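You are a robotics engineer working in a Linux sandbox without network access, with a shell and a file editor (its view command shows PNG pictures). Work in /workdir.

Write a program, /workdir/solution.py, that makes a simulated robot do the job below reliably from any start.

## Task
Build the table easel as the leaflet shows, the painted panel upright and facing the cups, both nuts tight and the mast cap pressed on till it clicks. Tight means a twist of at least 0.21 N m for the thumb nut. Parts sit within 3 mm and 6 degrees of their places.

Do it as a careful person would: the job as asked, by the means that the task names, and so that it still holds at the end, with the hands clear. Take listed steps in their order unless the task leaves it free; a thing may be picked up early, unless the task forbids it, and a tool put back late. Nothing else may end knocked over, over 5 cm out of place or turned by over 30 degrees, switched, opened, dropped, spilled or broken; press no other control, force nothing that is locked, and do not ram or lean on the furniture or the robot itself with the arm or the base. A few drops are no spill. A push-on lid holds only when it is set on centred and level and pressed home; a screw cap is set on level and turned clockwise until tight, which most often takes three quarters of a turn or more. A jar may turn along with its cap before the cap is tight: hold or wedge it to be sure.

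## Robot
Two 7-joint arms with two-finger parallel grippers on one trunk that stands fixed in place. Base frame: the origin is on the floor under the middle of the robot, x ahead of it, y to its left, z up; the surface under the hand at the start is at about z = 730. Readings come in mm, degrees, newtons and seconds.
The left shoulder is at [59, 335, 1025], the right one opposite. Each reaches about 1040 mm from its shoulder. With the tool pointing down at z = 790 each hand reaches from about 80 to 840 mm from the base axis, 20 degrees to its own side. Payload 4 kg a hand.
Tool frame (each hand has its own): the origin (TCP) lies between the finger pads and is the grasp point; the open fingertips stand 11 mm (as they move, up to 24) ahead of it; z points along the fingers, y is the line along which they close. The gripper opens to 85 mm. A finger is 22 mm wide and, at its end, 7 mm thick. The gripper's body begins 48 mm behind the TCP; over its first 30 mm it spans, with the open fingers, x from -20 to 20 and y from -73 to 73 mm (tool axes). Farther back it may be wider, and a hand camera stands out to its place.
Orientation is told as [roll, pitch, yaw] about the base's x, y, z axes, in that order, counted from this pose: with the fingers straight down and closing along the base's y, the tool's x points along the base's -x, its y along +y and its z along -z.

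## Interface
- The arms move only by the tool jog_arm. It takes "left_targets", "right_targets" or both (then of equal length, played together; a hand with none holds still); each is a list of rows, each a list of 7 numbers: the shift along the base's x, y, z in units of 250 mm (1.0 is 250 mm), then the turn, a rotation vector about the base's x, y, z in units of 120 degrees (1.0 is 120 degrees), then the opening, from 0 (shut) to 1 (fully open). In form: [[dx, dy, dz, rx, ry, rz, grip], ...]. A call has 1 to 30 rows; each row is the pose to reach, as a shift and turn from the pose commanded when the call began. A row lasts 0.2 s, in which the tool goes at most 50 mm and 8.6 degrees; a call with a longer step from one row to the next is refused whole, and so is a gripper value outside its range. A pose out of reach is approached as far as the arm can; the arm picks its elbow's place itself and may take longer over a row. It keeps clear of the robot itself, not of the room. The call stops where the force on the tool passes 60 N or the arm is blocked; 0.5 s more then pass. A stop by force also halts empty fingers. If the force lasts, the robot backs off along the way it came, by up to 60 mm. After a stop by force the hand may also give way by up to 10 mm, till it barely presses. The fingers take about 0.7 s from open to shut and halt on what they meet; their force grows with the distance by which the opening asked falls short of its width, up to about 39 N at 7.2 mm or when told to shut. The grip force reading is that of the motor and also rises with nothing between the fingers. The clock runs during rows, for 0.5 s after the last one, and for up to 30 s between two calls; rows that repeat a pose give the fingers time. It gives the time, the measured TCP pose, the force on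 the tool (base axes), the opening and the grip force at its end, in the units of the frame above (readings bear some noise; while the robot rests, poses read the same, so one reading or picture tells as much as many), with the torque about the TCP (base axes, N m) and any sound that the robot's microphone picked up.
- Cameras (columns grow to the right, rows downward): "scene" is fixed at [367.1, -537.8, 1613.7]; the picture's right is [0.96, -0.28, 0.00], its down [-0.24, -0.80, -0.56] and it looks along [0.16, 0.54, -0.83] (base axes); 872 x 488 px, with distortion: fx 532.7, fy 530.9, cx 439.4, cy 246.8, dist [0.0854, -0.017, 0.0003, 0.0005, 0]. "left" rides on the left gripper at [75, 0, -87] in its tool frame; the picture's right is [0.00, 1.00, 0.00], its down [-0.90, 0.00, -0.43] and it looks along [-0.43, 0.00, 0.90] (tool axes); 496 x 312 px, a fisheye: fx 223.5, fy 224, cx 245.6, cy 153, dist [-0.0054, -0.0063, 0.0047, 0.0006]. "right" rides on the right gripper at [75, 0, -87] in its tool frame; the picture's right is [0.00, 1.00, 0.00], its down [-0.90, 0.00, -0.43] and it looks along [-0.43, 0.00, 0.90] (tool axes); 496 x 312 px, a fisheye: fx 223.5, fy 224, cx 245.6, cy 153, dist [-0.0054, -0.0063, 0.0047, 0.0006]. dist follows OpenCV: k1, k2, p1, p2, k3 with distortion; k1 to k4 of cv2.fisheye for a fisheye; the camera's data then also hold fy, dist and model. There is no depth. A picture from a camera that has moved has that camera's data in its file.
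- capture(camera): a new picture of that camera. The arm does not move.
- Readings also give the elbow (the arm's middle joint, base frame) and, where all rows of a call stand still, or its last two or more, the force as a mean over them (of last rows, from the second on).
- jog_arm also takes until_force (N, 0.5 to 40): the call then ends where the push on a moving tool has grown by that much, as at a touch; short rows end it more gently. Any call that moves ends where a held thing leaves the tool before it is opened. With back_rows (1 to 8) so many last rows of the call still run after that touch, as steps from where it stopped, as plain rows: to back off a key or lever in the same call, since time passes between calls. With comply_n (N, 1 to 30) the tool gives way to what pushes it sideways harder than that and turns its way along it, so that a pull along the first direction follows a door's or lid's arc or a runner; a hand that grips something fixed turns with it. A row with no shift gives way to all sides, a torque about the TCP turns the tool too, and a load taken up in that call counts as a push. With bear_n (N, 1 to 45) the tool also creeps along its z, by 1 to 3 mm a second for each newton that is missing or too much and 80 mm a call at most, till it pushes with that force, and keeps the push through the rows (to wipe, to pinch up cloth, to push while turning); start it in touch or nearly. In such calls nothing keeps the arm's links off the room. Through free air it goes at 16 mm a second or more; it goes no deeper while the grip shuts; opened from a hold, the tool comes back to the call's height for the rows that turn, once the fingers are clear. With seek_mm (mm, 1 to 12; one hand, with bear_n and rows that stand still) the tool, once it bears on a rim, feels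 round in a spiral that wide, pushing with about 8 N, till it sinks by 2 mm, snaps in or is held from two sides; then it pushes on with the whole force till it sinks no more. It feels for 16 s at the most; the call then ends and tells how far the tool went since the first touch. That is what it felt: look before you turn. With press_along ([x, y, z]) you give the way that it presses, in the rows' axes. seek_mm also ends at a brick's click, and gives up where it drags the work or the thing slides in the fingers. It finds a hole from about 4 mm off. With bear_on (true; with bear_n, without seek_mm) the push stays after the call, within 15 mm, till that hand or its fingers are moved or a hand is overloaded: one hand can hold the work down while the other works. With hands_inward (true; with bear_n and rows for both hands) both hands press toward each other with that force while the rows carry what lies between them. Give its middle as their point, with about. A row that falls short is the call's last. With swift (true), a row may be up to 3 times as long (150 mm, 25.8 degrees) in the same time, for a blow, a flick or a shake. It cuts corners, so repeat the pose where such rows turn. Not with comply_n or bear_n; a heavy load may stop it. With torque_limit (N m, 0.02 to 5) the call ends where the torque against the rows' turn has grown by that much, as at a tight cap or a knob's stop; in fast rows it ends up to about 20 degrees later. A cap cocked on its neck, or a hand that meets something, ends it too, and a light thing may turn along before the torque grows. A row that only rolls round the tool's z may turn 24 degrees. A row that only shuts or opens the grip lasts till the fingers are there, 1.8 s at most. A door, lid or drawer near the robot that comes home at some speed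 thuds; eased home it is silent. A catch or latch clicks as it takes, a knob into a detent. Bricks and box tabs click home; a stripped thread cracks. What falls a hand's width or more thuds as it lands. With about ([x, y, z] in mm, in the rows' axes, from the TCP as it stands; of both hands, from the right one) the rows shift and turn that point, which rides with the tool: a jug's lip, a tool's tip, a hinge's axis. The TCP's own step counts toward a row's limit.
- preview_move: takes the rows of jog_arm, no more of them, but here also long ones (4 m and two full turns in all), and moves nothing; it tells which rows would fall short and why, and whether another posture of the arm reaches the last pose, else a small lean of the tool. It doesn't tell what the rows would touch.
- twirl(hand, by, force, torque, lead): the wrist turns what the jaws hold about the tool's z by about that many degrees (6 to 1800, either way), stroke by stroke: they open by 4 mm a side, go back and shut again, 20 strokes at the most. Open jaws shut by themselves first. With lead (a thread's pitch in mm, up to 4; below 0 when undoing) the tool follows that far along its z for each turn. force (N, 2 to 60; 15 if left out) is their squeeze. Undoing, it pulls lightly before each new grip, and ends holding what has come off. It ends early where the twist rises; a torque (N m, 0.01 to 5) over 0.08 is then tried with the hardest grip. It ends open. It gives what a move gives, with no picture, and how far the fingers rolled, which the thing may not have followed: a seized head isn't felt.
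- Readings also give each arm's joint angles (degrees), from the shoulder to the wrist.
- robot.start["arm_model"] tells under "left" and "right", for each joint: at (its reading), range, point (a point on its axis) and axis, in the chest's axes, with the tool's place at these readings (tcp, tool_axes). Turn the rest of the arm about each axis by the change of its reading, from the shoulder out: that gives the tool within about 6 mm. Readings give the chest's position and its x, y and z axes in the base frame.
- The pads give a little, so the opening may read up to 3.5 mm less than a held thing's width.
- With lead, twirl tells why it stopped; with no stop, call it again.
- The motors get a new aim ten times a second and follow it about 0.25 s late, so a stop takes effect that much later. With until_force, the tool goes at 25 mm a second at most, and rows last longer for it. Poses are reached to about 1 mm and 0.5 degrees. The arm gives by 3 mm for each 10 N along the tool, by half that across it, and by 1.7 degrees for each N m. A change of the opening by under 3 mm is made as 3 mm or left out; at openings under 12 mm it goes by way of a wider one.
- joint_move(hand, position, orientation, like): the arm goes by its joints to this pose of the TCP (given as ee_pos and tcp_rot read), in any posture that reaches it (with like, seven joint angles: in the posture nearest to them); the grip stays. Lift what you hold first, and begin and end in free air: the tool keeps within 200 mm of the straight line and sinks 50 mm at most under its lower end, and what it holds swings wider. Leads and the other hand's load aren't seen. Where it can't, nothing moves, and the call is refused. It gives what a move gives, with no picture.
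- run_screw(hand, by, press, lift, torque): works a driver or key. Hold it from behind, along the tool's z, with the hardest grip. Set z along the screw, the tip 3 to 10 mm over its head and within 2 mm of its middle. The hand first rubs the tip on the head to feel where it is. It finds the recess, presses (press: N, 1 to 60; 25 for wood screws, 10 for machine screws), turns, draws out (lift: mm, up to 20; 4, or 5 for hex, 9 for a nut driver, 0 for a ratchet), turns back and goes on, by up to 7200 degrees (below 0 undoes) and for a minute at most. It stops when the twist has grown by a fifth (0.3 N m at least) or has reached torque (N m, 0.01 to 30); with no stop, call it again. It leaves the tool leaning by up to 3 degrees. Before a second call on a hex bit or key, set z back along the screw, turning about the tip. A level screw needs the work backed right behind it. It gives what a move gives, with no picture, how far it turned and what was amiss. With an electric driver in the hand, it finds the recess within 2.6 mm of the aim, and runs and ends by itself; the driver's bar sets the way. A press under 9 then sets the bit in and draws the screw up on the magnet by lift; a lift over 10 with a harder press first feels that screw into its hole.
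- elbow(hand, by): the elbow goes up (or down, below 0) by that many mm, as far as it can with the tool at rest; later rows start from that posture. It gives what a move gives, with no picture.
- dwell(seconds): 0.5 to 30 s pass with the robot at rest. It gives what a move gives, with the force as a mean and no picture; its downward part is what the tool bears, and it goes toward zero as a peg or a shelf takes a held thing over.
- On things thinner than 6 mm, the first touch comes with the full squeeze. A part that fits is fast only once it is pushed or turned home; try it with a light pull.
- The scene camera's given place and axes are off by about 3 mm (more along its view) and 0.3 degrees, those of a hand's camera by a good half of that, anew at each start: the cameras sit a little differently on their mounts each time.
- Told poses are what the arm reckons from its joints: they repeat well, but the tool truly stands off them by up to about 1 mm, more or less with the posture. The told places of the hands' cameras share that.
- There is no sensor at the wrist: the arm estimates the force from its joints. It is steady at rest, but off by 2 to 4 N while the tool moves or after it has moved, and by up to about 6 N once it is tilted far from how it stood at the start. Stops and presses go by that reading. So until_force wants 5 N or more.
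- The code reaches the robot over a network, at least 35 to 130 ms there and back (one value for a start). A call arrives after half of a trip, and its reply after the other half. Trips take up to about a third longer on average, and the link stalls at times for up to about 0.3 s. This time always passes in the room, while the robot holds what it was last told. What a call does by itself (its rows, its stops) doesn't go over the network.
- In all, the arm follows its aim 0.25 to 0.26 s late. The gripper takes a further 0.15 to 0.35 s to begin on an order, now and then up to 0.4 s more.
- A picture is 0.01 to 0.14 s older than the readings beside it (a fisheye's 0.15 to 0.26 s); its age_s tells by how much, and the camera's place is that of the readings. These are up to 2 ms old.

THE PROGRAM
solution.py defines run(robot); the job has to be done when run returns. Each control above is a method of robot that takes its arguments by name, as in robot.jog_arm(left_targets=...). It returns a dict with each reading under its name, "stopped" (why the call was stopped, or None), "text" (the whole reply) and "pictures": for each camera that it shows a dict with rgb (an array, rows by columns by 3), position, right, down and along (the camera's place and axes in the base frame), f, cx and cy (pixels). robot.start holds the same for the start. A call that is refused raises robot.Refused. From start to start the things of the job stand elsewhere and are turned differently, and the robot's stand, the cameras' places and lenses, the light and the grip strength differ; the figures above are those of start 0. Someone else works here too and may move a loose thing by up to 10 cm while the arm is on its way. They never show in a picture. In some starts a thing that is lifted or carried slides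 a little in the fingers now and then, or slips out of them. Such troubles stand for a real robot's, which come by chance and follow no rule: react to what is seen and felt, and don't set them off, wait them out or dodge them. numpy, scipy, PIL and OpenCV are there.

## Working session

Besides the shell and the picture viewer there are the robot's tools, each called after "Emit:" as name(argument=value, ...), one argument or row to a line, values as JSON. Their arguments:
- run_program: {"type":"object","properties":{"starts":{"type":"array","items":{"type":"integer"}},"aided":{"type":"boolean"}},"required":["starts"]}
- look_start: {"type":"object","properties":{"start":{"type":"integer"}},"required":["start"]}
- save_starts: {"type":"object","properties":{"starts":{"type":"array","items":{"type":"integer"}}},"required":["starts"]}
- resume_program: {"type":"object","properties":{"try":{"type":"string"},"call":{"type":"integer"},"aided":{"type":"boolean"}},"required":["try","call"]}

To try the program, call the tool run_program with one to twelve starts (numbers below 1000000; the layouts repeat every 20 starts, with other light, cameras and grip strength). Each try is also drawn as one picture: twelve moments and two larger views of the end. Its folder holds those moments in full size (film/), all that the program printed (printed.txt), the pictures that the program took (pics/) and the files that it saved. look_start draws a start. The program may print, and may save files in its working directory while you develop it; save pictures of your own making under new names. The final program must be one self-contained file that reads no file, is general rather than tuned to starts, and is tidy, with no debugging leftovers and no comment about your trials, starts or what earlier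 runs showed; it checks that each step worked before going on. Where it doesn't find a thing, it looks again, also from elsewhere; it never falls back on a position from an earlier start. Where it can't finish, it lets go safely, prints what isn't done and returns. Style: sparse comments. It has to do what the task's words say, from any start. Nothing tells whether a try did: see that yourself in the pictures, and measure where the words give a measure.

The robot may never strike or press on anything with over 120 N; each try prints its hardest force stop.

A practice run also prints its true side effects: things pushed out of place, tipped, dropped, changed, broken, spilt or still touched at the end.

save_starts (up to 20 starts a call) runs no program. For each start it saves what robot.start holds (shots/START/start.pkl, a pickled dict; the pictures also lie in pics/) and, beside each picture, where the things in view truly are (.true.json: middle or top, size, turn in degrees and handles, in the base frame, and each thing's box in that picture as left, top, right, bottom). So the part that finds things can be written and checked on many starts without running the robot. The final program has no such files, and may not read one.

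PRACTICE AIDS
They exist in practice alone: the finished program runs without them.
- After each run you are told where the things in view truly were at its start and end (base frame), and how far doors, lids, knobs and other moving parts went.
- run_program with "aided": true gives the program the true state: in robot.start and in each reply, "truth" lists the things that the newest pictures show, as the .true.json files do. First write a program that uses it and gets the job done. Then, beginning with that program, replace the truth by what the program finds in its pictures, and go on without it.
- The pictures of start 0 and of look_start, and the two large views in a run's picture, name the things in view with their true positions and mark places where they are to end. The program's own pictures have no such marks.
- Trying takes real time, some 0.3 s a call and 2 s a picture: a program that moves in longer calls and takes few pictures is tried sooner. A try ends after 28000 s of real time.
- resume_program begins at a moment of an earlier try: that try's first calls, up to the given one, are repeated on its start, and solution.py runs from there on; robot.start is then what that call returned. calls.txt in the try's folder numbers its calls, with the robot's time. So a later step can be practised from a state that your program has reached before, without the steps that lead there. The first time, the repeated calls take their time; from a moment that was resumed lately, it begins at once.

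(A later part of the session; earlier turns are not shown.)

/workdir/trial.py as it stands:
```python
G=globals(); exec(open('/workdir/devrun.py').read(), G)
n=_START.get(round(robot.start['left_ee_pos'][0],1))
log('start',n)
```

```bash
cd /workdir && sed -n 283,604p src/i_job.py
```

```text
        """Poses on free spots of the mat in which a part may be easier to take, the likelier ones first."""
        spots = place(self.mat.T, grid((-135, 136), (-390, 391), 15, 0.).reshape(-1, 3))
        spots, solids = spots[place(inv(self.base.T), spots)[:, 0] < 0], self.clutter(thing)
        free = np.minimum(solids.distance(spots + Z * 5).min(1), solids.distance(spots + Z * 100).min(1) - 40)
        spots, free = spots[free > 25], free[free > 25]
        spots = spots[np.argsort(np.abs(spots[:, 1]) / 4 + np.abs(spots[:, 0] - 480) / 3 - np.minimum(free, 70) * 3)]
        rests = [usual_rest(thing.kind)]
        if thing.T[2, :3] @ rests[0][2] < .6:
            rests += [LYING] if thing.kind in ROUND else [rot((X if thing.kind == 'clamp' else Y) * s * 90) for s in SIDES]
        hull, options = spread(thing.shape.hull, 60), []
        for (n, rest), yaw in itertools.product(enumerate(rests), (0, 90, 180, 270)):
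            R, chosen = rot(Z * yaw) @ rest, []
            for spot in spots if yaw == 0 or thing.kind not in ROUND or n else ():
                if len(chosen) < 5 and all(norm(spot - p) > 80 for p in chosen):
                    T = pose(spot - R @ thing.shape.middle * [1, 1, 0] - Z * (thing.shape.hull @ R[2]).min(), R)
                    if solids.distance(place(T, hull)).min() > 8:
                        options.append((3 * n + len(chosen), T))
                        chosen.append(spot)
        return [T for _, T in sorted(options, key=lambda option: option[0])]

    def restage(self, thing, track=None):
        """Puts a part down elsewhere, or another way up, so that it can be taken for its place."""
        if thing.kind == 'panel':
            raise Failed('there is no way to take the panel')
        room = self.room(None, thing)
        stages = [T for T in self.stages(thing) if T[2, :3] @ usual_rest(thing.kind)[2] < .9
                  or not track or plan(self.arms, room, Thing(thing.kind, T), track, 12)]
        # A tilted part that cannot be taken square is taken a little askew.
        up = max(np.vstack([thing.T[:3, :3].T, -thing.T[:3, :3].T]), key=lambda axis: axis[2])
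        askew = Thing(thing.kind, turned(thing.T, rotvec(swing(up, Z)) / 2, thing.middle))
        for like, final in itertools.product([thing, askew][:1 + (angle(up, Z) > 8)], stages):
            way = plan(self.arms, room, like, [shifted(final, Z * 35), final], 12)
            if way:
                way.taken = inv(thing.T) @ like.T @ way.taken
                log('restage', thing.kind, describe(way, thing.T, final))  # dev
                self.take(thing, way)
                self.set_down(way.arm, final)
                thing.fallen |= thing.kind == 'peg'
                self.inspect(thing, 1)
                return True
        self.budge(thing, stages)
        thing.fallen = True
        self.recover(thing)
        return True

    def slides(self, thing):
        """Low, straight ways on which a part gets out onto the open mat, as three shifts each, the best first."""
        room, solids, hull, options = self.room(None, thing), self.clutter(thing), place(thing.T, spread(thing.shape.hull, 90)), []
        for length, way in itertools.product((30, 60, 100, 150, 210), [rot(Z * a) @ self.base.T[:3, 0] for a in range(0, 360, 30)]):
            shift = way * length + Z * (MAT - hull[:, 2].min())
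            free = min(solids.distance(hull + shift).min(), solids.distance(hull + shift + Z * 100).min() - 35, 40)
            steps = np.arange(0, length + 1, 5)
            for rise in (3, 14, 30) if free > 15 and ground(hull + shift, [self.mat], .1).min() > MAT - 1 else ():
                if room.admits(np.c_[hull, np.zeros(len(hull))], [pose(Z * rise + way * d) for d in steps], np.minimum(steps / 15 - 2, 1.5)):
                    options.append((length / 10 + rise / 3 - free, [Z * rise, Z * rise + way * length, shift]))
                    break
        return [slide for _, slide in sorted(options, key=lambda option: option[0])]

    def budge(self, thing, stages):
        """Holds a part wherever the fingers fit. One in the open is turned over, one in a tight spot is slid out."""
        room, options = self.room(None, thing), pinches(thing)
        if options and (thing.kind in ROUND or self.clutter(thing).distance(place(thing.T, thing.shape.hull)).min() > 15):
            for final in (shifted(T, Z * 5) for T in stages[:12]):
                way = plan(self.arms, room, thing, [shifted(final, Z * 35), final], 12, options)
                if way:
                    log('budge lift', thing.kind, describe(way, thing.T, final))  # dev
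                    self.take(thing, way)
                    return self.set_down(way.arm, final)
        found = options and plan_slide(self.arms, room, thing, self.slides(thing), options)
        if not found:
            raise Failed(f'there is no way to take the {thing.kind}')
        way, path = found
        first = thing.T @ way.taken
        log('budge slide', thing.kind, describe(way, thing.T, thing.T), [T[:3, 3] - first[:3, 3] for T in path])  # dev
        self.seize(thing, way)
        for T in [way.arm.aim @ inv(first) @ T for T in path]:
            self.feel(way.arm, T, 9)
        self.let_go(way.arm)

    # ------------------------------------------------------------ putting together

    def bring(self, arm, T, touching=False):
        self.move(arm, T @ inv(arm.hold), touching=touching)

    def sight(self, arm, step, views):
        """Measures the held part and its place, with a new picture and the earlier ones that still hold."""
        views.append(self.look(arm))
        old, hold = self.site(*step), arm.hold  # dev
        self.follow_load(arm, views[-1])
        if not self.follow_easel(views, self.site(*step).guides):
            self.note('no easel', views[-1:], [self.base])  # dev
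            raise Misfit
        site = self.site(*step)  # dev
        self.note('sight', views[-1:], [arm.thing] + site.guides, 'hold', offset(arm.hold, hold, np.zeros(3)).round(1), 'site', offset(site.entry, old.entry, np.zeros(3)).round(1))  # dev
        return self.site(*step)

    def approach(self, arm, step):
        """Carries the held part to just before its place, looking past it on the way."""
        site, views = self.site(*step), []
        tool, *then = site.track @ inv(arm.hold)
        past = shifted(tool, X * -55 if step[0] == 'ledge' else (tool[:3, 0] @ site.way * site.way - tool[:3, 0]) * 35)
        clear = self.room(arm).admits(self.balls(arm), [past] + between(past, tool, 10), 3)
        if step[0] in ('peg', 'panel') or not clear or arm.stretch(past) > REACH or not self.travel(arm, past, [tool, *then]):
            self.reach(arm, tool, then)
        if step[0] == 'panel':
            self.watch(arm)
        site = self.sight(arm, step, views)
        if step[0] == 'panel':
            self.bring(arm, shifted(site.track[1], site.entry[:3, 0] * 2))
            site = self.sight(arm, step, views)
            self.feel(arm, shifted(site.before(4), site.entry[:3, 0] * 2) @ inv(arm.hold))
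            return site
        self.move(arm, site.track[0] @ inv(arm.hold), site.before(site.lead + 9) @ inv(arm.hold))
        site = self.sight(arm, step, views)
        if site.lead:
            self.feel(arm, site.before(4) @ inv(arm.hold))
        return site

    def insert(self, arm, step):
        """Brings the held part into its place. Where it catches, it is drawn back and tried a little to the side."""
        kind, site = step[0], self.approach(arm, step)
        for attempt, aside in enumerate(SEARCH[:5] if kind in (*CORNERS, 'peg') else SEARCH):
            aside = swing(Z, site.way) @ aside
            if kind == 'peg':
                self.bring(arm, site.before(3, 2 * aside))
                if all(self.probe(arm, site, depth, 2 * aside) for depth in (11, site.depth(site.handed) + 1)):
                    return
            elif kind == 'cup':
                self.bring(arm, site.before(4, aside + site.aside))
                path = [site.before(-depth, aside + shift) @ inv(arm.hold) for depth, shift in ((2, site.aside), (2, site.past), (4.5, site.past))]
                stopped = self.jog({arm: chain([arm.aim, *path], 1.5, 1.5)}, True, until_force=8)
                log('   cup', bool(stopped), 'left %.1f' % site.short(arm.thing), arm.force)  # dev
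                if site.short(arm.thing) < 1.5 or self.slide_home(arm, site, aside):
                    return
            elif kind in CORNERS:
                if self.angle_in(arm, step, aside) and self.slide_home(arm, self.site(*step), 0.):
                    return
            else:
                bias = site.entry[:3, 0] * -1.2 * (kind == 'panel')
                self.bring(arm, site.before(3, aside + bias))
                caught = self.feel(arm, site.before(-3, aside + bias) @ inv(arm.hold), 7, 1.5)
                log('   caught %.1f' % site.depth(arm.thing.T), arm.force) if caught else None  # dev
                if (not caught or site.short(arm.thing) < 5.5) and self.slide_home(arm, site, aside):
                    return
            self.draw_out(arm, site)
            if attempt % 3 == 1 or kind in (*CORNERS, 'peg'):
                site = self.sight(arm, step, [])
        raise Misfit

    def slide_home(self, arm, site, aside):
        """Pushes a part on to its seat. Tells whether it is in far enough to be let go."""
        thing, length = arm.thing, site.depth(site.handed)
        for force in (7, 10, 11, 12):
            start = site.depth(thing.T)
            depths = np.r_[np.arange(start + 4, length - 2, 5), length - .5, length + 1]
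            stopped = self.jog({arm: [site.before(-d, aside) @ inv(arm.hold) for d in depths]}, True, until_force=force)
            off = thing.T[:3, 3] - site.final[:3, 3] + site.way * site.short(thing)  # dev
            log('   home', bool(stopped), 'left %.1f' % site.short(thing), 'off', off.round(1), arm.force, arm.moment)  # dev
            if site.short(thing) < (5.5 if thing.kind == 'cap' else 2.5):
                return True
            if site.depth(thing.T) < 5 or force > 7 and site.depth(thing.T) < start + 3.5:
                break
            # The force reading is unsteady, so a stop is tried again.
            self.jog({arm: [shifted(arm.aim, -site.way * 1.5)]}, True)
        # A part that only binds in the fingers sinks home by itself.
        return site.depth(thing.T) > min(6, .4 * length)

    def draw_out(self, arm, site):
        depth = max(site.depth(arm.thing.T), 0)
        clear = shifted(site.before(-2 * depth), -site.way * (2 * depth + 2))
        self.jog({arm: chain([arm.aim, clear @ inv(arm.hold), site.before(4) @ inv(arm.hold)], 5, 4)}, True)

    def retreat(self, arm, step):
        """Draws the held part back the way it came."""
        site = self.site(*step)
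        for T in site.track[-3::-1]:
            if site.depth(T) < site.depth(arm.thing.T):
                self.feel(arm, T @ inv(arm.hold), 15, 5)

    def yielded(self, site, view, most):
        """How far a peg's hole has given way, by a picture."""
        guide = site.guides[0] if site.guides[0].kind == 'rail' else self.base
        others = [t for t in self.things if t is not guide]
        fits = [Thing(guide.kind, shifted(guide.T, site.way * d)) for d in np.arange(-1, most + 2, 2)]
        for fit in fits:
            refine(fit, [view], others, (5, 3, 2, 1.5), doubt((1.5, 1.5, .4), (.5, 1.5, 1.), self.base.T[:3, :3], site.entry[:3, 3] - guide.middle))
        best = max(fits, key=lambda fit: np.dot(support(fit, [view], others), (1, -.3)))
        return site.way @ ((best.T @ inv(guide.T) @ site.entry)[:3, 3] - site.entry[:3, 3])

    def probe(self, arm, site, depth, aside):
        """Pushes a peg so far into its hole. The loose easel yields before much is felt, so a picture has to tell if it went."""
        for force in (6, 8, 9):
            before = arm.force  # dev
            stopped = self.feel(arm, site.before(-depth, aside) @ inv(arm.hold), force, 2)
            view = self.look(arm)
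            given = self.yielded(site, view, min(depth, 14))
            self.note('probe', [view], [arm.thing, *site.guides], stopped, 'depth %.1f/%.1f yield %.1f' % (site.depth(arm.thing.T), depth, given), arm.force - before)  # dev
            if site.depth(arm.thing.T) - given > depth - (7 if site.guides[0].kind == 'rail' else 4):
                return True
            if not stopped or given > 2:
                break
        return False

    def peck(self, arm, site, tilted):
        """Sets the tilted ledge down at other and other places along it, till both posts drop into its holes. Gives that shift."""
        top, centre, shift = site.depth(arm.thing.T), 0., site.aside
        for second in (False, True):
            for y in PECKS[second:]:
                depth, start, shift = site.depth(arm.thing.T) - 2.7, shift, site.aside + site.entry[:3, 1] * (centre + y - 2.5)
                self.jog({arm: [tilted(depth, start)] * 2 + [tilted(depth, shift)]}, True)
                self.feel(arm, tilted(top + 8, shift), 7, 1.5)
                top, sunk = min(top, site.depth(arm.thing.T)), site.depth(arm.thing.T) - top
                log('   peck %.1f %.1f sunk %.1f' % (centre + y, (arm.thing.T[:3, 3] - site.entry[:3, 3]) @ site.entry[:3, 1], sunk), arm.force, arm.moment)  # dev
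                if sunk > 3.8:
                    return shift
                # One post is in and now leans along with the ledge.
                if sunk > 1.5 and not second:
                    centre += y
                    break

    def angle_in(self, arm, step, aside):
        """Dips a corner past the rim, draws it against the walls and straightens the part. Tells whether it is in."""
        site, thing = self.site(*step), arm.thing

        def tool(depth, shift):
            return site.before(-depth, aside + shift) @ inv(arm.hold)

        def tilted(depth, shift):
            return shifted(tool(0, shift), site.way * depth)

        def creep(*poses, **options):
            return self.jog({arm: chain([arm.aim, *poses], 1.5, 2)}, True, **options)

        self.move(arm, tool(-4, site.aside))
        self.move(arm, tool(-2, site.aside))
        stopped = self.feel(arm, tilted(6, site.aside), 7 if thing.kind == 'ledge' else 5, .7)
        log('   landed', stopped, '%.1f' % site.depth(thing.T), '%.1f' % site.depth(arm.aim @ arm.hold), arm.force, arm.moment)  # dev
        shift = self.peck(arm, site, tilted) if thing.kind == 'ledge' else site.aside
        if shift is None:
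            return False
        past = site.past + site.entry[:3, 1] * (site.entry[:3, 1] @ shift) * (thing.kind == 'ledge')
        arm.hold = inv(arm.at) @ shifted(thing.T, site.way * (DIPS[thing.kind] - site.depth(thing.T)))
        depth = DIPS[thing.kind] * .62
        creep(tilted(depth, shift), tilted(depth, past))
        log('   drawn %.1f' % site.depth(thing.T), arm.force, arm.moment)  # dev
        if thing.kind == 'ledge':
            stopped = creep(*[tool(d, past - site.past * k) for d, k in ((5, 0), (6, 0), (9, .3), (12, .7))], until_force=9)
        else:
            stopped = creep(shifted(tool(3.5, past), site.way * (depth - 3)), tool(7, past / 2), until_force=7)
        view = self.look(arm)
        self.follow_load(arm, view, .5 if thing.kind == 'ledge' else 3.)
        ends = [site.depth(shifted(thing.T, thing.T[:3, 1] * s * POST * (thing.kind == 'ledge'))) for s in SIDES]
        self.note('angled', [view], [thing], bool(stopped), np.array(ends), arm.force, arm.moment)  # dev
        if min(ends) > (7 if thing.kind == 'ledge' else 4):
            self.follow_easel([view])
            return True

    def examined(self, thing):
        doubtful = thing.fallen or thing.kind in ('nut', 'cap', 'cup') or not levelled(thing, self.things)
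        if doubtful and not thing.checked and thing.kind != 'panel':
            self.inspect(thing, 1 if thing.T[2, 2] > .98 and not thing.fallen else 2)
        thing.checked = True
        return thing

    def persist(self, action, choose):
        """Repeats an action till it tells that it is done, and finds the chosen part again if it goes astray."""
        for _ in range(8):
            thing = choose()
            try:
                self.unwind()
                if action(self.examined(thing)):
                    return
            except Astray:
                for arm in self.arms:
                    if arm.thing:
                        thing.fallen = True
                        self.escape(arm)
                self.recover(thing)
            except Blocked:
                log('blocked')  # dev
                self.leave()
        raise Failed(f'the {thing.kind} could not be put in place')

    def fit(self, step):
        def choose():
            if step in self.fitted:
                return self.fitted[step]
            final, things = self.site(*step).final, self.loose(step[0])
            if not things:
                raise Failed(f'no {step[0]} was found')
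            return min(things, key=lambda t: norm(t.middle - final[:3, 3]) - 100 * (t.T[:3, 2] @ final[:3, 2]))

        def attempt(thing):
            if step in self.fitted:
                return True
            track = self.site(*step).track
            way = plan(self.arms, self.room(None, thing), thing, track)
            if not way:
                self.restage(thing, track)
                return False
            log('plan', step, describe(way, thing.T, track[-1]))  # dev
            self.take(thing, way)
            self.heard = ''
            try:
                self.insert(way.arm, step)
            except Misfit:
                log('misfit')  # dev
                self.retreat(way.arm, step)
                self.put_back(way.arm)
                self.inspect(thing, 1)
                self.review()
                return False
            self.finish(way.arm, step)
            return step in self.fitted

        self.persist(attempt, choose)
        if step[0] == 'nut':
            self.persist(lambda nut: self.tighten(nut, self.fitted['upright', step[1]]), choose)
        if step[0] == 'cap' and 'snap' not in self.heard:
            self.persist(self.press, choose)

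    def finish(self, arm, step):
```

```bash
cd /workdir && cat src/h_rig.py
```

```text
# ---------------------------------------------------------------- moving and looking

# The table stands in a corner: the arms keep within this distance to the left of the mat's middle.
WALL = 662.


class Astray(Exception):
    """A thing is not where it was believed to be."""


class Blocked(Failed):
    """An arm was held up on its way."""


class Rig:
    """The robot and what it knows of the table."""

    def __init__(self, robot):
        self.robot = robot
        self.arms = [Arm(robot.start, name) for name in ('left', 'right')]
        self.things, self.fitted, self.views, self.faults = [], {}, [], []
        self.mat = self.base = None
        self.heard, self.redone = '', set()
        self.reply = robot.start  # dev

    def read(self, reply):
        for arm in self.arms:
            arm.read(reply)
            if arm.thing:
                arm.thing.T = arm.at @ arm.hold
        self.heard += str(reply.get('heard') or '')
        self.reply = reply  # dev
        if reply.get('heard'): log('   heard', reply['heard'])  # dev

    def jog(self, paths, touching=False, **options):
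        """Plays each arm's poses. Returns why the robot stopped, if it did."""
        count = max(map(len, paths.values())) + 1
        paths = {arm: list(path) + [path[-1]] * (count - len(path)) for arm, path in paths.items()}
        size = 20 if any(gap(arm.aim, T)[1] > 80 for arm, path in paths.items() for T in path) else 30
        for first in range(0, count, size):
            pieces = {arm: path[first:first + size] for arm, path in paths.items()}
            targets = {f'{arm.name}_targets': rows_for(arm, piece) for arm, piece in pieces.items()}
            reply = self.robot.jog_arm(**targets, **options)
            self.read(reply)
            stopped = reply['stopped'] or ('out of reach' if 'out of reach' in reply['text'] else '')
            if stopped and 'as was asked' not in stopped: log('   STOP', stopped[:150], [l for l in reply['text'].split('\n') if 'reach' in l])  # dev
            for arm, piece in pieces.items():
                if not stopped:
                    arm.aim = piece[-1]
                elif "row's line" in stopped:
                    line = chain([arm.aim, *piece], .2, 1.)
                    arm.aim = min(line, key=lambda T: np.hypot(*gap(T, arm.at)))
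                else:
                    arm.aim = arm.at
            if 'left the tool' in stopped:
                if any(arm.thing for arm in paths):
                    raise Astray
                # Shut fingers that come away from a touch are taken to have lost something.
                here = min(range(first, count)[:size], key=lambda i: sum(np.hypot(*gap(path[i], arm.at)) for arm, path in paths.items()))
                return self.jog({arm: chain([arm.aim, *path[here:]]) for arm, path in paths.items()}, touching, **options)
            if stopped:
                return stopped
        if not touching:
            for arm in paths:
                # The joints stick a little, so the commanded pose is learnt from many readings.
                miss = offset(arm.at, arm.aim, np.zeros(3))
                if norm(miss[:3]) > 1.2 or norm(miss[3:]) > .6: log('   miss', miss)  # dev
                arm.aim = nudged(arm.aim, miss * (.2 if norm(miss[:3]) < 1.5 and norm(miss[3:]) < .8 else 1), arm.aim[:3, 3])
        return ''

    def move(self, arm, *goals, touching=False):
        if self.jog({arm: chain([arm.aim, *goals])}, touching):
            raise Blocked(f'the {arm.name} arm was held up')

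    def feel(self, arm, goal, force=7., step=4.):
        """A straight move that ends at a touch. Tells whether it met something."""
        return bool(self.jog({arm: between(arm.aim, goal, step)}, True, until_force=force))

    def jaws(self, arm, width):
        arm.grip = width
        self.jog({arm: [arm.aim]}, True)

    def room(self, arm, *without):
        """What an arm has to keep clear of. For no arm in particular, the other one does not count."""
        things = [t for t in self.things if t not in without and not (arm and t is arm.thing)]
        wall = Solids.of([box(1500, (WALL, WALL + 500), (0, 1500), pose(self.mat.middle))])
        return Room(things, [wall] + [a.bulk() for a in self.arms if arm and a is not arm])

    def balls(self, arm):
        if arm.thing:
            return np.vstack([hand_balls(round(arm.opening)), load_balls(arm.thing, arm.hold)])
        return hand_balls(round(max(arm.opening, arm.grip)))

    def travel(self, arm, goal, then=()):
        """Takes the hand to a pose, around what is in the way, if it can go on from there. Tells whether it went."""
        room, balls = self.room(arm), self.balls(arm)
        path, q = arm.route(arm.q, arm.aim, goal, balls, room, then)
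        for y, yaw in itertools.product((200, 420), (60, 200)):
            if path is None:
                middle = pose([460, y * arm.side, 1100], rot(Z * yaw * arm.side) @ DOWN)
                first, q = arm.route(arm.q, arm.aim, middle, balls, room)
                more, q = arm.route(q, middle, goal, balls, room, then) if first else (None, None)
                path = more and first + more
        if path is None:
            return False
        q = arm.follow(arm.q, path)[-1]  # dev
        said = self.robot.preview_move(**{f'{arm.name}_targets': rows_for(arm, spread(np.array(path), 30))})['text']  # dev
        began = self.reply['t']  # dev
        stopped = self.jog({arm: path})
        if stopped or np.abs(q - arm.q).max() > .2 or 'row' in said or self.reply['t'] - began > .3 * len(path) + 2: log('   travel', arm.name, len(path), '%.1fs' % (self.reply['t'] - began), np.degrees(q).round(), np.degrees(arm.q).round(), said[:200])  # dev
        if stopped and stopped != 'out of reach':
            raise Blocked(f'the {arm.name} arm was held up')
        return not stopped

    def park(self, arm, afresh=False):
        if gap(arm.aim, arm.rest)[0] > 20 and not self.travel(arm, arm.rest):
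            high = np.r_[arm.aim[:2, 3], max(arm.aim[2, 3], arm.rest[2, 3])]
            if not any(self.travel(arm, arm.within_reach(pose(high, R @ arm.aim[:3, :3]))) for R in (swing(arm.aim[:3, 2], -Z), LEVEL)):
                self.jog({arm: between(arm.aim, arm.within_reach(pose(high, arm.aim[:3, :3])))})
        if afresh or gap(arm.aim, arm.rest)[0] > 20 or not arm.at_ease(arm.q):
            began, q = self.reply['t'], arm.q  # dev
            angles = Rotation.from_matrix(arm.rest[:3, :3] @ DOWN).as_euler('xyz', degrees=True)
            for _ in range(3):
                with contextlib.suppress(self.robot.Refused):
                    self.read(self.robot.joint_move(hand=arm.name, position=arm.rest[:3, 3].tolist(), orientation=angles.tolist(),
                                                    like=np.degrees(arm.home).tolist()))
                    arm.aim = arm.rest if gap(arm.at, arm.rest)[0] < 3 else arm.at
                    break
            if gap(arm.aim, arm.rest)[0] > 20:
                raise Blocked(f'the {arm.name} arm could not be taken aside')
            log('   unwound', arm.name, np.degrees(q).round(), np.degrees(arm.q).round(), '%.1fs' % (self.reply['t'] - began), gap(arm.at, arm.aim))  # dev

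    def reach(self, arm, goal, then=()):
        if not self.travel(arm, goal, then):
            self.park(arm, True)
            self.jaws(arm, arm.grip)
            if not self.travel(arm, goal, then) and not self.travel(arm, goal):
                raise Blocked(f'the {arm.name} arm found no way')

    def unwind(self):
        """Rests an arm whose elbow or wrist has drifted into an awkward posture."""
        for arm in self.arms:
            if not arm.at_ease(arm.route(arm.q, arm.aim, arm.rest, self.balls(arm), self.room(arm))[1]):
                self.park(arm)

    def other(self, arm):
        return self.arms[arm is self.arms[0]]

    def use(self, arm):
        if not self.other(arm).thing:
            self.park(self.other(arm))

    def look(self, arm):
        reply = self.robot.capture(camera=arm.name)
        picture = reply['pictures'][arm.name]
        # The hand's pose and the camera's are two noisy readings of the same thing.
        arm.lenses.append(inv(arm.at) @ camera_pose(picture))
        lens = squared(np.mean(arm.lenses, 0))
        arm.at = squared((arm.at + camera_pose(picture) @ inv(lens)) / 2)
        if arm.thing:
            arm.thing.T = arm.at @ arm.hold
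        view = View(picture, arm.at, arm.opening, arm.mount)
        view.told = arm.at @ lens
        view.number = self.shots = getattr(self, 'shots', -1) + 1  # dev
        view.truth = reply.get('truth')  # dev
        view.before = dict(things=[(t.kind, t.T) for t in self.things], fitted={k: self.things.index(t) for k, t in self.fitted.items() if t in self.things}, hand=arm.name, held=arm.thing and self.things.index(arm.thing), seat=arm.seat, width=arm.plan and arm.plan.grip.width)  # dev
        self.views.append(view)
        return view

    def vantage(self, target, distance, unlike=(), side=np.zeros(3)):
        """Takes a picture of a point from a clear spot toward a side, unlike the given views. None if there is no such spot."""
        leans = [np.zeros(3)] + [n * a for a in (20, 40, 55) for n in circle(10)]
        turns = [rot(lean) @ rot(Z * yaw) @ DOWN for lean in leans for yaw in range(0, 360, 30)]
        sight = rot(Y * -12) @ Z
        tools = np.array([pose(target - R @ (EYE + sight * distance), R) for R in turns])
        eyes = target - tools[:, :3, :3] @ sight * distance
        alike = sum(20 * ramp(unit(eyes - target) @ unit(v.T[:3, 3] - target), .75, .97) for v in unlike)
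        alike -= 60 * unit(eyes - target) @ side
        others = [t for t in self.things if not t.shape.solids.distance(place(inv(t.T), [target])).min() < 8]
        spots = []
        for arm in (a for a in self.arms if not a.thing):
            away = np.array([np.dot(gap(arm.aim, T), (.01, .04)) for T in tools])
            spots += [(cost, arm, T, eye) for cost, T, eye in zip(strain(arm, tools) + away + alike, tools, eyes) if cost < np.inf]
        tries, rooms = 12, {arm: self.room(arm if self.other(arm).thing else None) for arm in self.arms}
        for _, arm, tool, eye in sorted(spots, key=lambda s: s[0]):
            points = target + np.vstack([circle(6) * 15, Z * 5])
            if not any(t.shape.hides(place(inv(t.T), eye), place(inv(t.T), points)).sum() > 1 for t in others if t.kind != 'mat'):
                if rooms[arm].admits(self.balls(arm), [tool], 25):
                    self.use(arm)
                    if self.travel(arm, tool):
                        return self.look(arm)
                    tries -= 1
                    if not tries:
                        break

    # ------------------------------------------------------------ taking stock

    def find_mat(self):
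        self.views = [View(self.robot.start['pictures'][a.name], a.at, a.opening, a.mount) for a in self.arms]
        for x in (400, 500, None):
            self.mat = landmark(Chart(self.views, (150, 950), (-650, 750), [], 5.), 'mat', [], np.arange(-8, 9, 2.))
            if self.mat:
                self.things.append(self.mat)
                return
            if x:
                self.jog({a: between(a.aim, pose([x, 230 * a.side, 1120], DOWN)) for a in self.arms})
                for arm in self.arms:
                    self.look(arm)
        raise Failed('the mat was not found')

    def chart(self, views, cell=3., back=330, others=None):
        x, y = self.mat.middle[:2]
        return Chart(views, (x - 270, x + back), (y - 550, y + 570), others or self.things, cell)

    def tune(self):
        calibrate(self.things, self.views, [FLAT if t.kind in LANDMARKS else doubt(3., .5) for t in self.things], (5, 3, 2, 1.5))

    def survey(self):
        self.find_mat()
        for arm in self.arms:
            arm.mount.patch = place(self.mat.T, grid((-160, 160), (-425, 425), 14, 0.).reshape(-1, 3))
        for x, height, pitch, y in [(-100, 255, 15, y) for y in (0, 160, 320)] + [(0, 270, -5, y) for y in (320, 160, 0)]:
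            R = rot(Y * pitch) @ DOWN
            tools = [pose(place(self.mat.T, [x, y + first, height]) - R @ EYE, R) for first in (75, -405)]
            self.jog({arm: between(arm.aim, arm.within_reach(T)) for arm, T in zip(self.arms, tools)})
            for arm in self.arms:
                self.look(arm)
        self.tune()
        self.base = landmark(self.chart(self.views, 5.), 'base', self.things, np.arange(-45, 46, 3.))
        if not self.base:
            raise Failed('the base was not found')
        self.things.append(self.base)
        chart = self.chart(self.views, 4., 450)
        self.things += filter(None, [landmark(chart, 'leaflet', self.things, np.arange(-40, 41, 2.))])
        self.things += search(chart, 'panel', 1, self.things)
        self.tune()
        self.take_stock(self.views)
        self.things += search(self.chart(self.views), 'block', 1, self.things)
        self.tune()
        for fallen in (False, True):
            for spots in ([(200, -300), (200, 0), (200, 300)], [(-80, -460), (-200, 0), (-80, 480)]):
                if self.missing():
                    for x, y in spots:
                        self.vantage(place(self.mat.T, [x, y, 0]), 250, self.views[-6:] if fallen else ())
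                    self.take_stock(self.views, fallen)
        for thing in list(self.things):
            self.things += fixtures(thing, self.mat)

    def missing(self):
        counts = {kind: n - sum(t.kind == kind for t in self.things) for kind, n in KIT.items()}
        return {kind: n for kind, n in counts.items() if n > 0}

    def take_stock(self, views, fallen=False):
        chart = self.chart(views)
        for kind, count in self.missing().items():
            self.things += search(chart, kind, count, self.things, fallen)

    def inspect(self, thing, count):
        """Fits a thing's pose to new close pictures from several sides, and to one more if it fits them poorly."""
        views, earlier, others = [], best_views(thing, thing.views, self.things, 2), [t for t in self.things if t is not thing]
        for more in (count, 1):
            for view in filter(None, (self.vantage(thing.middle, 130 + thing.shape.radius, views) for _ in range(more))):
                views.append(view)
                seen = Thing(thing.kind, thing.T)
                refine(seen, [view], others, (6, 4, 3, 2), doubt(3., 3.))
                if merit(seen, [view], others) < .2:
                    self.note('gone', [view], [thing])  # dev
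                    raise Astray
            thing.views = views + earlier
            polish(thing, thing.views, self.things, thing.fallen)
            self.note('inspect', views, [thing])  # dev
            if not views or merit(thing, views, others) > .55:
                break

    def recover(self, thing):
        """Finds a thing again that has been moved or has fallen."""
        others = [t for t in self.things if t is not thing]
        # One that has not fallen may still stand about where it stood.
        self.things = others + [Thing(thing.kind, thing.T)] * bool(not thing.fallen or thing.kind == 'panel' and thing.T[2, 3] < MAT + 50)
        last = thing.middle * [1, 1, 0] + Z * MAT if thing.fallen else thing.middle
        everywhere = [place(self.mat.T, [x, y, 0]) for x, y in ((-120, 300), (150, 350), (150, 0), (150, -350), (-120, -300), (-150, 0))]
        views = []
        try:
            for spots in ([last, last], [last], sorted(everywhere, key=lambda p: norm(p - last))[:3], everywhere):
                for spot in spots:
                    views += filter(None, [self.vantage(spot, 260, views[-2:])])
                if not views:
                    continue
                xs, ys = last[:2, None] + [-220, 220]
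                chart = Chart(views, xs, ys, others) if len(spots) < 3 else self.chart(views, others=others)
                for found in search(chart, thing.kind, 1, others, thing.fallen):
                    thing.T, thing.views, thing.checked = found.T, views, False
                    self.note('recover', views, [thing])  # dev
                    return
        finally:
            self.things = others + [thing]
        raise Failed(f'the {thing.kind} was lost')

    def note(self, tag, views, things, *more):  # dev
        import pickle  # dev
        said = []  # dev
        for t in things:  # dev
            truth = [q for v in views for q in (getattr(v, 'truth', None) or []) if t.kind in q['name'] and not (t.kind in ('mast', 'panel') and q['name'].endswith(('cap', 'clamp')))]  # dev
            near = min(truth, key=lambda q: norm(t.middle - q['centre'])) if truth else None  # dev
            said.append('%s m%.2f' % (t.kind, merit(t, views[-1:], self.things)) + (' e%s t%d/%d' % ((t.middle - near['centre']).round(1), round(angle(t.T[:3, 2], Z)), near['tilt']) if near else ''))  # dev
        log('%.0f' % self.reply['t'], tag, '#%s' % [getattr(v, 'number', -1) for v in views], *said, *more)  # dev
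        with open('notes.pkl', 'ab') as f:  # dev
            for v in views: pickle.dump(dict(tag=tag, n=getattr(v, 'number', -1), png=cv2.imencode('.png', v.rgb)[1], cam=(v.focal, v.centre, v.bend, v.told, v.mount.error, v.grey), tool=v.tool, width=v.width, truth=getattr(v, 'truth', None), before=getattr(v, 'before', None), things=[(t.kind, t.T, t in things) for t in self.things]), f)  # dev


def rows_for(arm, poses):
    rows, last = [], np.zeros(3)
    for T in poses:
        turn = rotvec(T[:3, :3] @ arm.aim[:3, :3].T)
        last = min(turn, turn - 360 * unit(turn), key=lambda r: norm(r - last))
        rows.append(np.r_[(T[:3, 3] - arm.aim[:3, 3]) / 250, last / 120, arm.grip / 85].tolist())
    return rows


def fixtures(thing, mat):
    """The holders in which the kit's small parts and the panel come."""
    floor = thing.T[:3, 3] * [1, 1, 0] + Z * MAT
    if thing.kind == 'washer' and thing.T[2, 3] > MAT + 4:
        return [Thing('bar', pose(floor, mat.T[:3, :3]))]
    if thing.kind == 'peg':
        along = unit(thing.T[:3, 2] * [1, 1, 0])
        return [Thing('cradle', pose(floor + along * 18, swing(X, along)))]
    if thing.kind == 'panel':
        return [Thing('feet', pose(floor, swing(Y, thing.T[:3, 1] * [1, 1, 0])))]
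    return []
```

```bash
cd /workdir && cat src/g_plan.py && cat src/c_parts.py && grep -n "COLOURS" -A22 src/d_view.py | head -70
```

```text
# ---------------------------------------------------------------- grips and plans

# For each kind: the closing axes with the widths across them, the spots to grip, and how far the tips go past a spot.
HOLDS = {
    'upright': ([(Y, 20), (X, 20)], [(0, 0, 80), (0, 0, 105), (0, 0, 128)], (0, 4, 8)),
    'mast': ([(Y, 22), (X, 14)], [(0, 0, 32), (0, 0, 42)], (-3, -1, 2, 5)),
    'peg': ([(X, 15.2)], [(0, 0, -9), (0, 0, -12)], (2.5, 4, 6)),
    'ledge': ([(X, 50)], [(-7, y, 10) for y in (0, -11, 11, -23, 23)], (-2, 1, 7)),
    'rail': ([(X, 26), (Z, 22)], [(0, y, 11) for y in (0, -25, 25, -45, 45)], (2, 8)),
    'washer': ([(X, 22)], [(0, 0, 2)], (1.5, 3.5, 5)),
    'nut': ([(X, 26.7)], [(0, 0, 8.5), (0, 0, 11)], (1, 3, 6)),
    'cap': ([(X, 21)], [(0, 0, 7), (0, 0, 10)], (1, 3, 5)),
    'cup': ([(X, 38)], [(0, 0, 18), (0, 0, 25)], (4, 8)),
    'panel': ([(X, 4)], [(0, y, z) for y in (-46, -36, 36, 46) for z in (138, 120)], (8,)),
    'clamp': ([(Y, 40), (X, 52)], [(-12, 0, 6), (-18, 0, 6)], (-1, 2, 5)),
}
PAD = grid((-9.5, 10), (-36, -1), 1.5, 0.).reshape(-1, 3)[:, [0, 2, 1]]


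class Grip:
    def __init__(self, shape, width, spot, depth, R, inside):
        self.width, self.spot = width, np.array(spot, float)
        self.T = pose(self.spot + R[:, 2] * (depth - tip(width)), R)
        pads = [place(self.T, PAD + Z * tip(width) + Y * s * (width / 2 - .15)) for s in SIDES]
        contact, balls = pads[0][inside(pads[0]) & inside(pads[1])], hand_balls(width + 3)
        self.cost = np.inf
        if len(contact) >= 5 and (shape.bulk.distance(place(self.T, balls[:, :3])) > balls[:, 3:]).all():
            firm = norm(contact - contact.mean(0)).mean()
            self.cost = 40 / firm + norm(cross(contact.mean(0) - shape.middle, R[:, 1])) / 8


def approaches(kind, axis, step):
    """The tool's axes all around a closing axis."""
    return [rot(axis * a) @ swing(Y, axis) @ rot(Z * flip) for flip in (180, 0)[kind in ROUND:] for a in np.arange(0, 360, step)]


@functools.lru_cache(None)
def grips(kind):
    shape, step = SHAPES[kind], {'rail': 15, 'clamp': 15, 'panel': 15, 'ledge': 3.75}.get(kind, 7.5)
    found = [Grip(shape, width, spot, depth, R, shape.holds)
             for (axis, width), spot, depth in itertools.product(*HOLDS[kind]) for R in approaches(kind, axis, step)]
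    return [grip for grip in found if grip.cost < 40]


def pinches(thing):
    """Poorer grips across a part or any block of it, also off the pads' middle, as low as the ground or a step in it allows."""
    shape, up, found = thing.shape, thing.T[2, :3], []
    blocks = np.r_[np.stack([shape.solids.T[:, :3, 3], shape.solids.half], 1), [[shape.middle, np.ptp(shape.hull, axis=0) / 2]]]
    axes = (unit(cross(up + X * 1e-4, Z)), Z) if thing.kind in ROUND else (X, Y, Z)
    for (centre, half), axis in itertools.product(blocks[np.unique(blocks.round(), True, axis=0)[1]], axes):
        along, width, slope = np.eye(3)[np.argmax(half * (axis < .99))], 2 * norm(half * axis), abs(axis @ up)
        spots = centre + np.outer(ticks(half @ along, 30), along) if width < 70 and slope < .6 else []
        for spot, aside, R in itertools.product(spots, (-8, -4, 0, 4, 8), approaches(thing.kind, axis, 7.5 if thing.kind in ROUND else 15)):
            spot, sink = spot + R[:, 0] * aside, -R[:, 2] @ up
            height = spot @ up - (shape.hull @ up).min() - 10.5 * abs(R[:, 0] @ up) - (width / 2 + 7) * slope - .3
            for depth in {min((height - step) / sink, 6) for step in (0, 4, 8, 12, 26)} if sink > .2 else ():
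                if depth > -12:
                    found.append(Grip(shape, width, spot, depth, R, lambda p: shape.bulk.distance(p).min(1) < .8))
                    found[-1].cost += abs(aside) / 2
    return [grip for grip in found if grip.cost < 40]


def twins(kind):
    """The turns that leave a part as it was."""
    if kind in ROUND:
        turns = [rot(Z * a) for a in range(0, 360, 15)]
    else:
        turns = [rot(Z * a) for a in ((0, 180) if kind in ('upright', 'mast', 'rail') else (0,))]
    return np.array([pose(R=R) for R in turns])


def strain(arm, tools):
    """How ill the tool poses suit the arm."""
    lean = np.degrees(np.arccos(np.clip(-tools[..., 2, 2], -1, 1)))
    stretch, outward = arm.stretch(tools), unit((tools[..., :3, 3] - arm.shoulder) * [1, 1, 0])
    cost = (lean / 22) ** 2 + 14 * ramp(stretch, 650, REACH) ** 3 + 1.5 * np.sum(tools[..., :3, 0] * outward, -1)
    cost += 8 * ramp(-np.sum(tools[..., :3, 2] * outward, -1), .4, .9) + 3 * ramp(-tools[..., 1, 3] * arm.side, -100, 250)
    return np.where((stretch < REACH) & (stretch > 270) & (lean < 100) & (tools[..., 1, 3] * arm.side > -260), cost, np.inf)


def gape(room, grip, tool, extras=(14, 9)):
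    """An opening with which the empty hand can come to this pose or leave it, or None."""
    if room.admits(hand_balls(grip.width), [tool], .6):
        for extra in extras:
            width = min(85, max(grip.width + extra, 12))
            if room.admits(hand_balls(width), [backed(tool, d) for d in (0, 7, 15, 25, 40, STANDOFF)], [.6, 1, 1.5, 2, 3, 4]):
                return width


class Plan:
    """Which hand takes a thing how, and how it turns it on the way. Poses are the part's unless they are named tool."""

    def __init__(self, arm, grip, taken, given, gapes):
        self.arm, self.grip, self.taken, self.given, self.gapes = arm, grip, taken, given, gapes


def righted(T, share=1.):
    """A leaning panel's pose, turned toward the upright in its slot."""
    return turned(T, rotvec(swing(T[:3, 2], Z)) * share, place(T, Z * 10))


def freed(thing, tool):
    """Where the hand starts to lift a thing. A leaning panel would jam in its feet."""
    return righted(thing.T) @ inv(thing.T) @ tool if thing.kind == 'panel' else tool


def lifted(arm, thing, tool):
    return arm.within_reach(shifted(freed(thing, tool), Z * (45 if thing.kind == 'panel' else 30)), REACH)


def withdrawn(arm, tool):
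    return arm.within_reach(backed(tool), REACH, 262)


def plan(arms, room, thing, track, tries=40, options=None):
    """A way to take a thing and to bring it along a track of poses, or None."""
    options, same = options or grips(thing.kind) + (pinches(thing) if thing.kind == 'washer' else []), twins(thing.kind)
    tools = same[None] @ np.array([g.T for g in options])[:, None]
    takes, gives, track = thing.T @ tools, track[-1] @ tools, np.array(track)
    start = track[0] @ tools
    ranked = []
    for n, arm in enumerate(arms):
        take = strain(arm, takes) + np.array([g.cost for g in options])[:, None]
        give = np.mean([strain(arm, T @ tools) for T in track], 0) + taste(thing.kind, gives, tools)
        for k in np.flatnonzero(np.isfinite(take.min(1) + give.min(1))):
            cost = take[k][:, None] + give[k] - 1.2 * np.einsum('ia,ja->ij', takes[k, :, :3, 0], gives[k, :, :3, 0])
            i, j = np.nonzero(np.isfinite(cost))
            ranked.append(np.column_stack([cost[i, j], np.full((len(i), 2), (n, k)), i, j]))
    ranked = np.vstack([np.zeros((0, 5))] + ranked)
    whole = Room([thing], room.groups)
    own = Room([thing])

    @functools.lru_cache(None)
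    def can_take(k, i):
        width = gape(room, options[k], takes[k, i])
        if width and own.admits(hand_balls(width), [backed(takes[k, i], d) for d in (10, 25, STANDOFF)]):
            rising = [shifted(freed(thing, takes[k, i]), Z * d) for d in (8, 18, 30)]
            if room.admits(hand_balls(options[k].width), rising, 6 if thing.kind == 'panel' else 1):
                return width

    @functools.lru_cache(None)
    def can_give(k, j):
        width = gape(room, options[k], gives[k, j])
        way = chain(track, 12)
        if width and room.admits(hand_balls(options[k].width), np.array([track[0]] + way) @ tools[k, j], 1):
            return width

    @functools.lru_cache(None)
    def reached(n, k, i):
        arm, tool = arms[n], takes[k, i]
        return arm.route(arm.q, arm.aim, backed(tool), hand_balls(can_take(k, i)), whole, [tool, lifted(arm, thing, tool)])[1]

    failures = {}
    for n, k, i, j in ranked[np.argsort(ranked[:, 0]), 1:].astype(int).tolist():
        if not (can_take(k, i) and can_give(k, j)):
            continue
        ends = [(n, end, *np.round(T[:3, [0, 2]] * 2).ravel()) for end, T in enumerate((takes[k, i], gives[k, j]))]
        if max(failures.get(end, 0) for end in ends) > 2:
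            continue
        arm, grip, q = arms[n], options[k], reached(n, k, i)
        if q is not None:
            balls = np.vstack([hand_balls(grip.width), load_balls(thing, inv(tools[k, i]))])
            then = [*track[1:] @ tools[k, j], withdrawn(arm, gives[k, j])]
            if arm.route(q, lifted(arm, thing, takes[k, i]), start[k, j], balls, room, then)[0]:
                return Plan(arm, grip, tools[k, i], tools[k, j], (can_take(k, i), can_give(k, j)))
        end = ends[reached(n, k, i) is not None]
        failures[end] = failures.get(end, 0) + 1
        tries -= 1
        if not tries:
            break


def plan_slide(arms, room, thing, slides, options, tries=40):
    """A way to pinch a thing and the tool's poses along one of the slides, or None."""
    same, whole = twins(thing.kind), Room([thing], room.groups)
    tools = same[None] @ np.array([g.T for g in options])[:, None]
    costs = np.array([strain(arm, thing.T @ tools) for arm in arms]) + np.array([g.cost for g in options])[:, None]
    for n, k, i in np.argwhere(costs < np.inf)[np.argsort(costs[costs < np.inf])]:
        arm, grip, tool = arms[n], options[k], thing.T @ tools[k, i]
        width = gape(room, grip, tool, (9, 6))
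        if width and whole.admits(hand_balls(width), [backed(tool, d) for d in (10, 25, STANDOFF)]):
            for path in ([shifted(tool, shift) for shift in slide] for slide in slides):
                if room.admits(hand_balls(grip.width), chain(path, 10)) and gape(room, grip, path[-1], (9,)):
                    if arm.route(arm.q, arm.aim, backed(tool), hand_balls(width), whole, [tool, *path])[0]:
                        return Plan(arm, grip, tools[k, i], tools[k, i], (width, max(grip.width + 9, 12))), path
                    tries -= 1
                    break
        if not tries:
            break


def taste(kind, gives, tools):
    """What speaks against a way of holding a part while it goes in, apart from the arm's strain."""
    cost = np.zeros(tools.shape[:2])
    if kind in ('upright', 'mast'):
        cost += 10 * ramp(tools[..., 2, 0], -.2, .2)
    if kind in ('nut', 'cap'):
        cost += 25 * (1 + tools[..., 2, 2])
    return cost


# ---------------------------------------------------------------- the kit

POST = 90.
SIDES = (-1, 1)

WHEEL = circle(48)[:, [2, 0, 1]]

SHAPES = {
    'base': Shape('wood', [box((-110, 40), 120, (-26, 0))],
                  [box(7.3, (s * POST - 7.3, s * POST + 7.3), (-21, 0)) for s in SIDES]
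                  + [rod(20, -8, 0, (-80, s * 36, 0)) for s in SIDES]),
    'upright': Shape('wood', [box(7, 7, (-20, 0)), box(10, 10, (0, 146)), rod(3.5, 146, 184)],
                     [rod(4.1, -10, 10, (0, 0, 32), X)]),
    'peg': Shape('brown', [rod(7.6, -13.4, -.5), rod(3.8, -.5, 26.2)], dome=(26.2, 3.8), step=2., rough=.5),
    'ledge': Shape('wood', [box((-32, 18), 114, (0, 20)), box((-32, -24), 64, (20, 30))],
                   [box((-24, -19), 64, (10, 20))]
                   + [box(10.5, (s * POST - 10.5, s * POST + 10.5), (0, 20)) for s in SIDES]
                   + [box((-32, -10.5), (s * POST - 8.6, s * POST + 8.6), (0, 4)) for s in SIDES]),
    'rail': Shape('wood', [box(13, 110, (0, 22))],
                  [box(4.5, 8, (0, 22)), rod(4.1, -13, -4.5, (0, 0, 13), X), rod(4.1, 4.5, 13, (0, 0, 13), X)]
                  + [rod(4.5, 0, 22, (0, s * POST, 0)) for s in SIDES]),
    'washer': Shape('slate', [rod(11, 0, 4)], [rod(4.5, 0, 4)], step=2., rough=.25),
    'nut': Shape('brass', [rod(7, 0, 4), rod(13.55, 4, 14)], [rod(3.9, 0, 14)], step=2., rough=.3),
    'mast': Shape('wood', [box(4.2, 7.7, (-21, 0)), box(7, 11, (0, 56)), rod(4, 56, 65)],
                  [rod(4.1, -4.2, 4.2, (0, 0, -9), X)], step=2.),
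    'panel': Shape('white', [box(2, 60, (0, 150))], prints=[(n * r + [-2, 0, 75], -X, n) for r in (32, 50) for n in WHEEL]),
    'clamp': Shape('wood', [box((-38, 14), 20, (0, 12)), box((-38, -30), 20, (-11, 0))], [box(7.5, 11.5, (0, 12))], step=2.),
    'cap': Shape('brown', [rod(10.4, 0, 11.3)], [rod(4.2, 0, 8)], dome=(11.3, 10.6), step=2., rough=.4),
    'cup': Shape('white', [rod(19, 0, 34)], [rod(16, 3, 34)], rough=.25),
    'block': Shape('wood', [box(15, 13, (0, 10.5))], step=2.),
    'mat': Shape('grey', [box(165, 430, (-12, 0))], step=2.),
    'leaflet': Shape('white', [box(1, 222, (0, 295))]),
    'bar': Shape('wood', [box(18, 4, (0, 8))]),
    'cradle': Shape('wood', [box(4, 7.5, (0, 11))]),
    'feet': Shape('wood', [box((x - 4, x + 4), (y - 6, y + 6), (0, 24)) for x in (-7, 7) for y in (-50, 50)]),
}


def rolled(first, axis, angles):
    return [rot(axis * a) @ first for a in angles]


LEVEL, LYING = np.eye(3), rot(Y * 90)
# How each kind may lie (apart from its heading): as a rule, and after a fall. Then the headings that look alike.
RESTS = {
    'mat': ([LEVEL], [], 180),
    'base': ([LEVEL], [], 360),
    'leaflet': ([rot(Y * 30)], [], 360),
    'panel': ([rot(Y * -4)], [LYING], 360),
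    'upright': ([LYING], [rot(X * 90) @ LYING], 360),
    'mast': ([LYING], [rot(X * 90) @ LYING], 360),
    'peg': ([LYING], [LEVEL], 360),
    'ledge': (rolled(LEVEL, Y, (0, 15, -15)), rolled(LEVEL, Y, (90, 180, 270)), 360),
    'rail': (rolled(LEVEL, Y, (0, 35, 90, -35)), [], 180),
    'clamp': (rolled(LEVEL, Y, (0, 15)), rolled(LEVEL, X, (90, 180, 270)) + rolled(LEVEL, Y, (90, 270)), 360),
    'block': ([LEVEL], [], 180),
    'washer': ([LEVEL], [], 360),
    'nut': (rolled(LEVEL, Y, (0, 45, 90)), rolled(LEVEL, Y, (160, 180)), 360),
    'cap': (rolled(LEVEL, Y, (0, 35, 100)), rolled(LEVEL, Y, (180,)), 360),
    'cup': (rolled(LEVEL, Y, (0, 25, 80)), rolled(LEVEL, Y, (180,)), 360),
}


def usual_rest(kind):
    return rot(Y * 11.5) if kind == 'clamp' else RESTS[kind][0][0]


ROUND = ('peg', 'washer', 'nut', 'cap', 'cup')
KIT = {'panel': 1, 'ledge': 1, 'upright': 2, 'rail': 1, 'mast': 1, 'clamp': 1, 'peg': 3, 'cap': 1, 'nut': 2, 'washer': 2, 'cup': 2}
43:COLOURS = {
44-    'grey': lambda light, warm, red: ramp(np.abs(warm), .25, .12) * ramp(np.abs(light + .1), .7, .45),
45-    'slate': lambda light, warm, red: ramp(np.abs(warm), .3, .15) * ramp(light, .1, -.2) * ramp(light, -1.5, -1.1),
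46-    'white': lambda light, warm, red: ramp(np.abs(warm), .38, .22) * (.6 * ramp(light, -1.2, -.8) + .4 * ramp(light, .05, .3)),
47-    'wood': lambda light, warm, red: ramp(warm, .15, .3) * (.5 + .5 * ramp(red, .28, .36)) * ramp(red, .6, .5) * ramp(red, .08, .16),
48-    'brown': lambda light, warm, red: ramp(warm, .12, .28) * ramp(red, .4, .5) * ramp(light, .1, -.15),
49-    'brass': lambda light, warm, red: ramp(warm, .5, .75) * ramp(red, .38, .3),
50-    'paint': lambda light, warm, red: np.maximum(ramp(warm, -.2, -.5), ramp(red, -.8, -2.)),
51-}
52-
53-
54-def camera_pose(picture):
55-    return squared(pose(picture['position'], np.transpose([picture[k] for k in ('right', 'down', 'along')])))
56-
57-
58-class View:
59-    """A hand camera's picture. The mount is its correction, which all its pictures share."""
60-
61-    def __init__(self, picture, tool, width, mount):
62-        self.rgb = np.ascontiguousarray(picture['rgb'])
63-        self.focal = np.array([picture['f'], picture['fy']])
64-        self.centre = np.array([picture['cx'], picture['cy']])
65-        self.bend = picture['dist']
--
114:        return [np.maximum(COLOURS[k](g, warm, red), glare.get(k, 0)) for k in colours]
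115-
116-    def clear(self, points, others):
117-        """Which points neither the fingers nor other things hide."""
118-        eye = self.T[:3, 3]
119-        enter, leave = self.fingers.spans(eye, points)
120-        free = (leave - enter).max(1, initial=0) < .004
121-        if len(points):
122-            sight = unit(points - eye)
123-            for thing in others:
124-                to = thing.middle - eye
125-                near = (norm(cross(sight, to)) < thing.shape.radius) & free
126-                if near.any():
127-                    back = inv(thing.T)
128-                    free[near] = ~thing.shape.hides(place(back, eye), place(back, points[near] - sight[near] * 1.5))
129-        return free
130-
131-    def edges(self, points, across, reach):
132-        """Offsets (px) along `across` to the nearest strong edges, their strengths, and px per mm."""
133-        uv = self.project(points)
134-        step = (self.project(points + across * .25) - uv) * 4
135-        scale = norm(step)
136-        n = step / (scale[:, None] + 1e-9)
```

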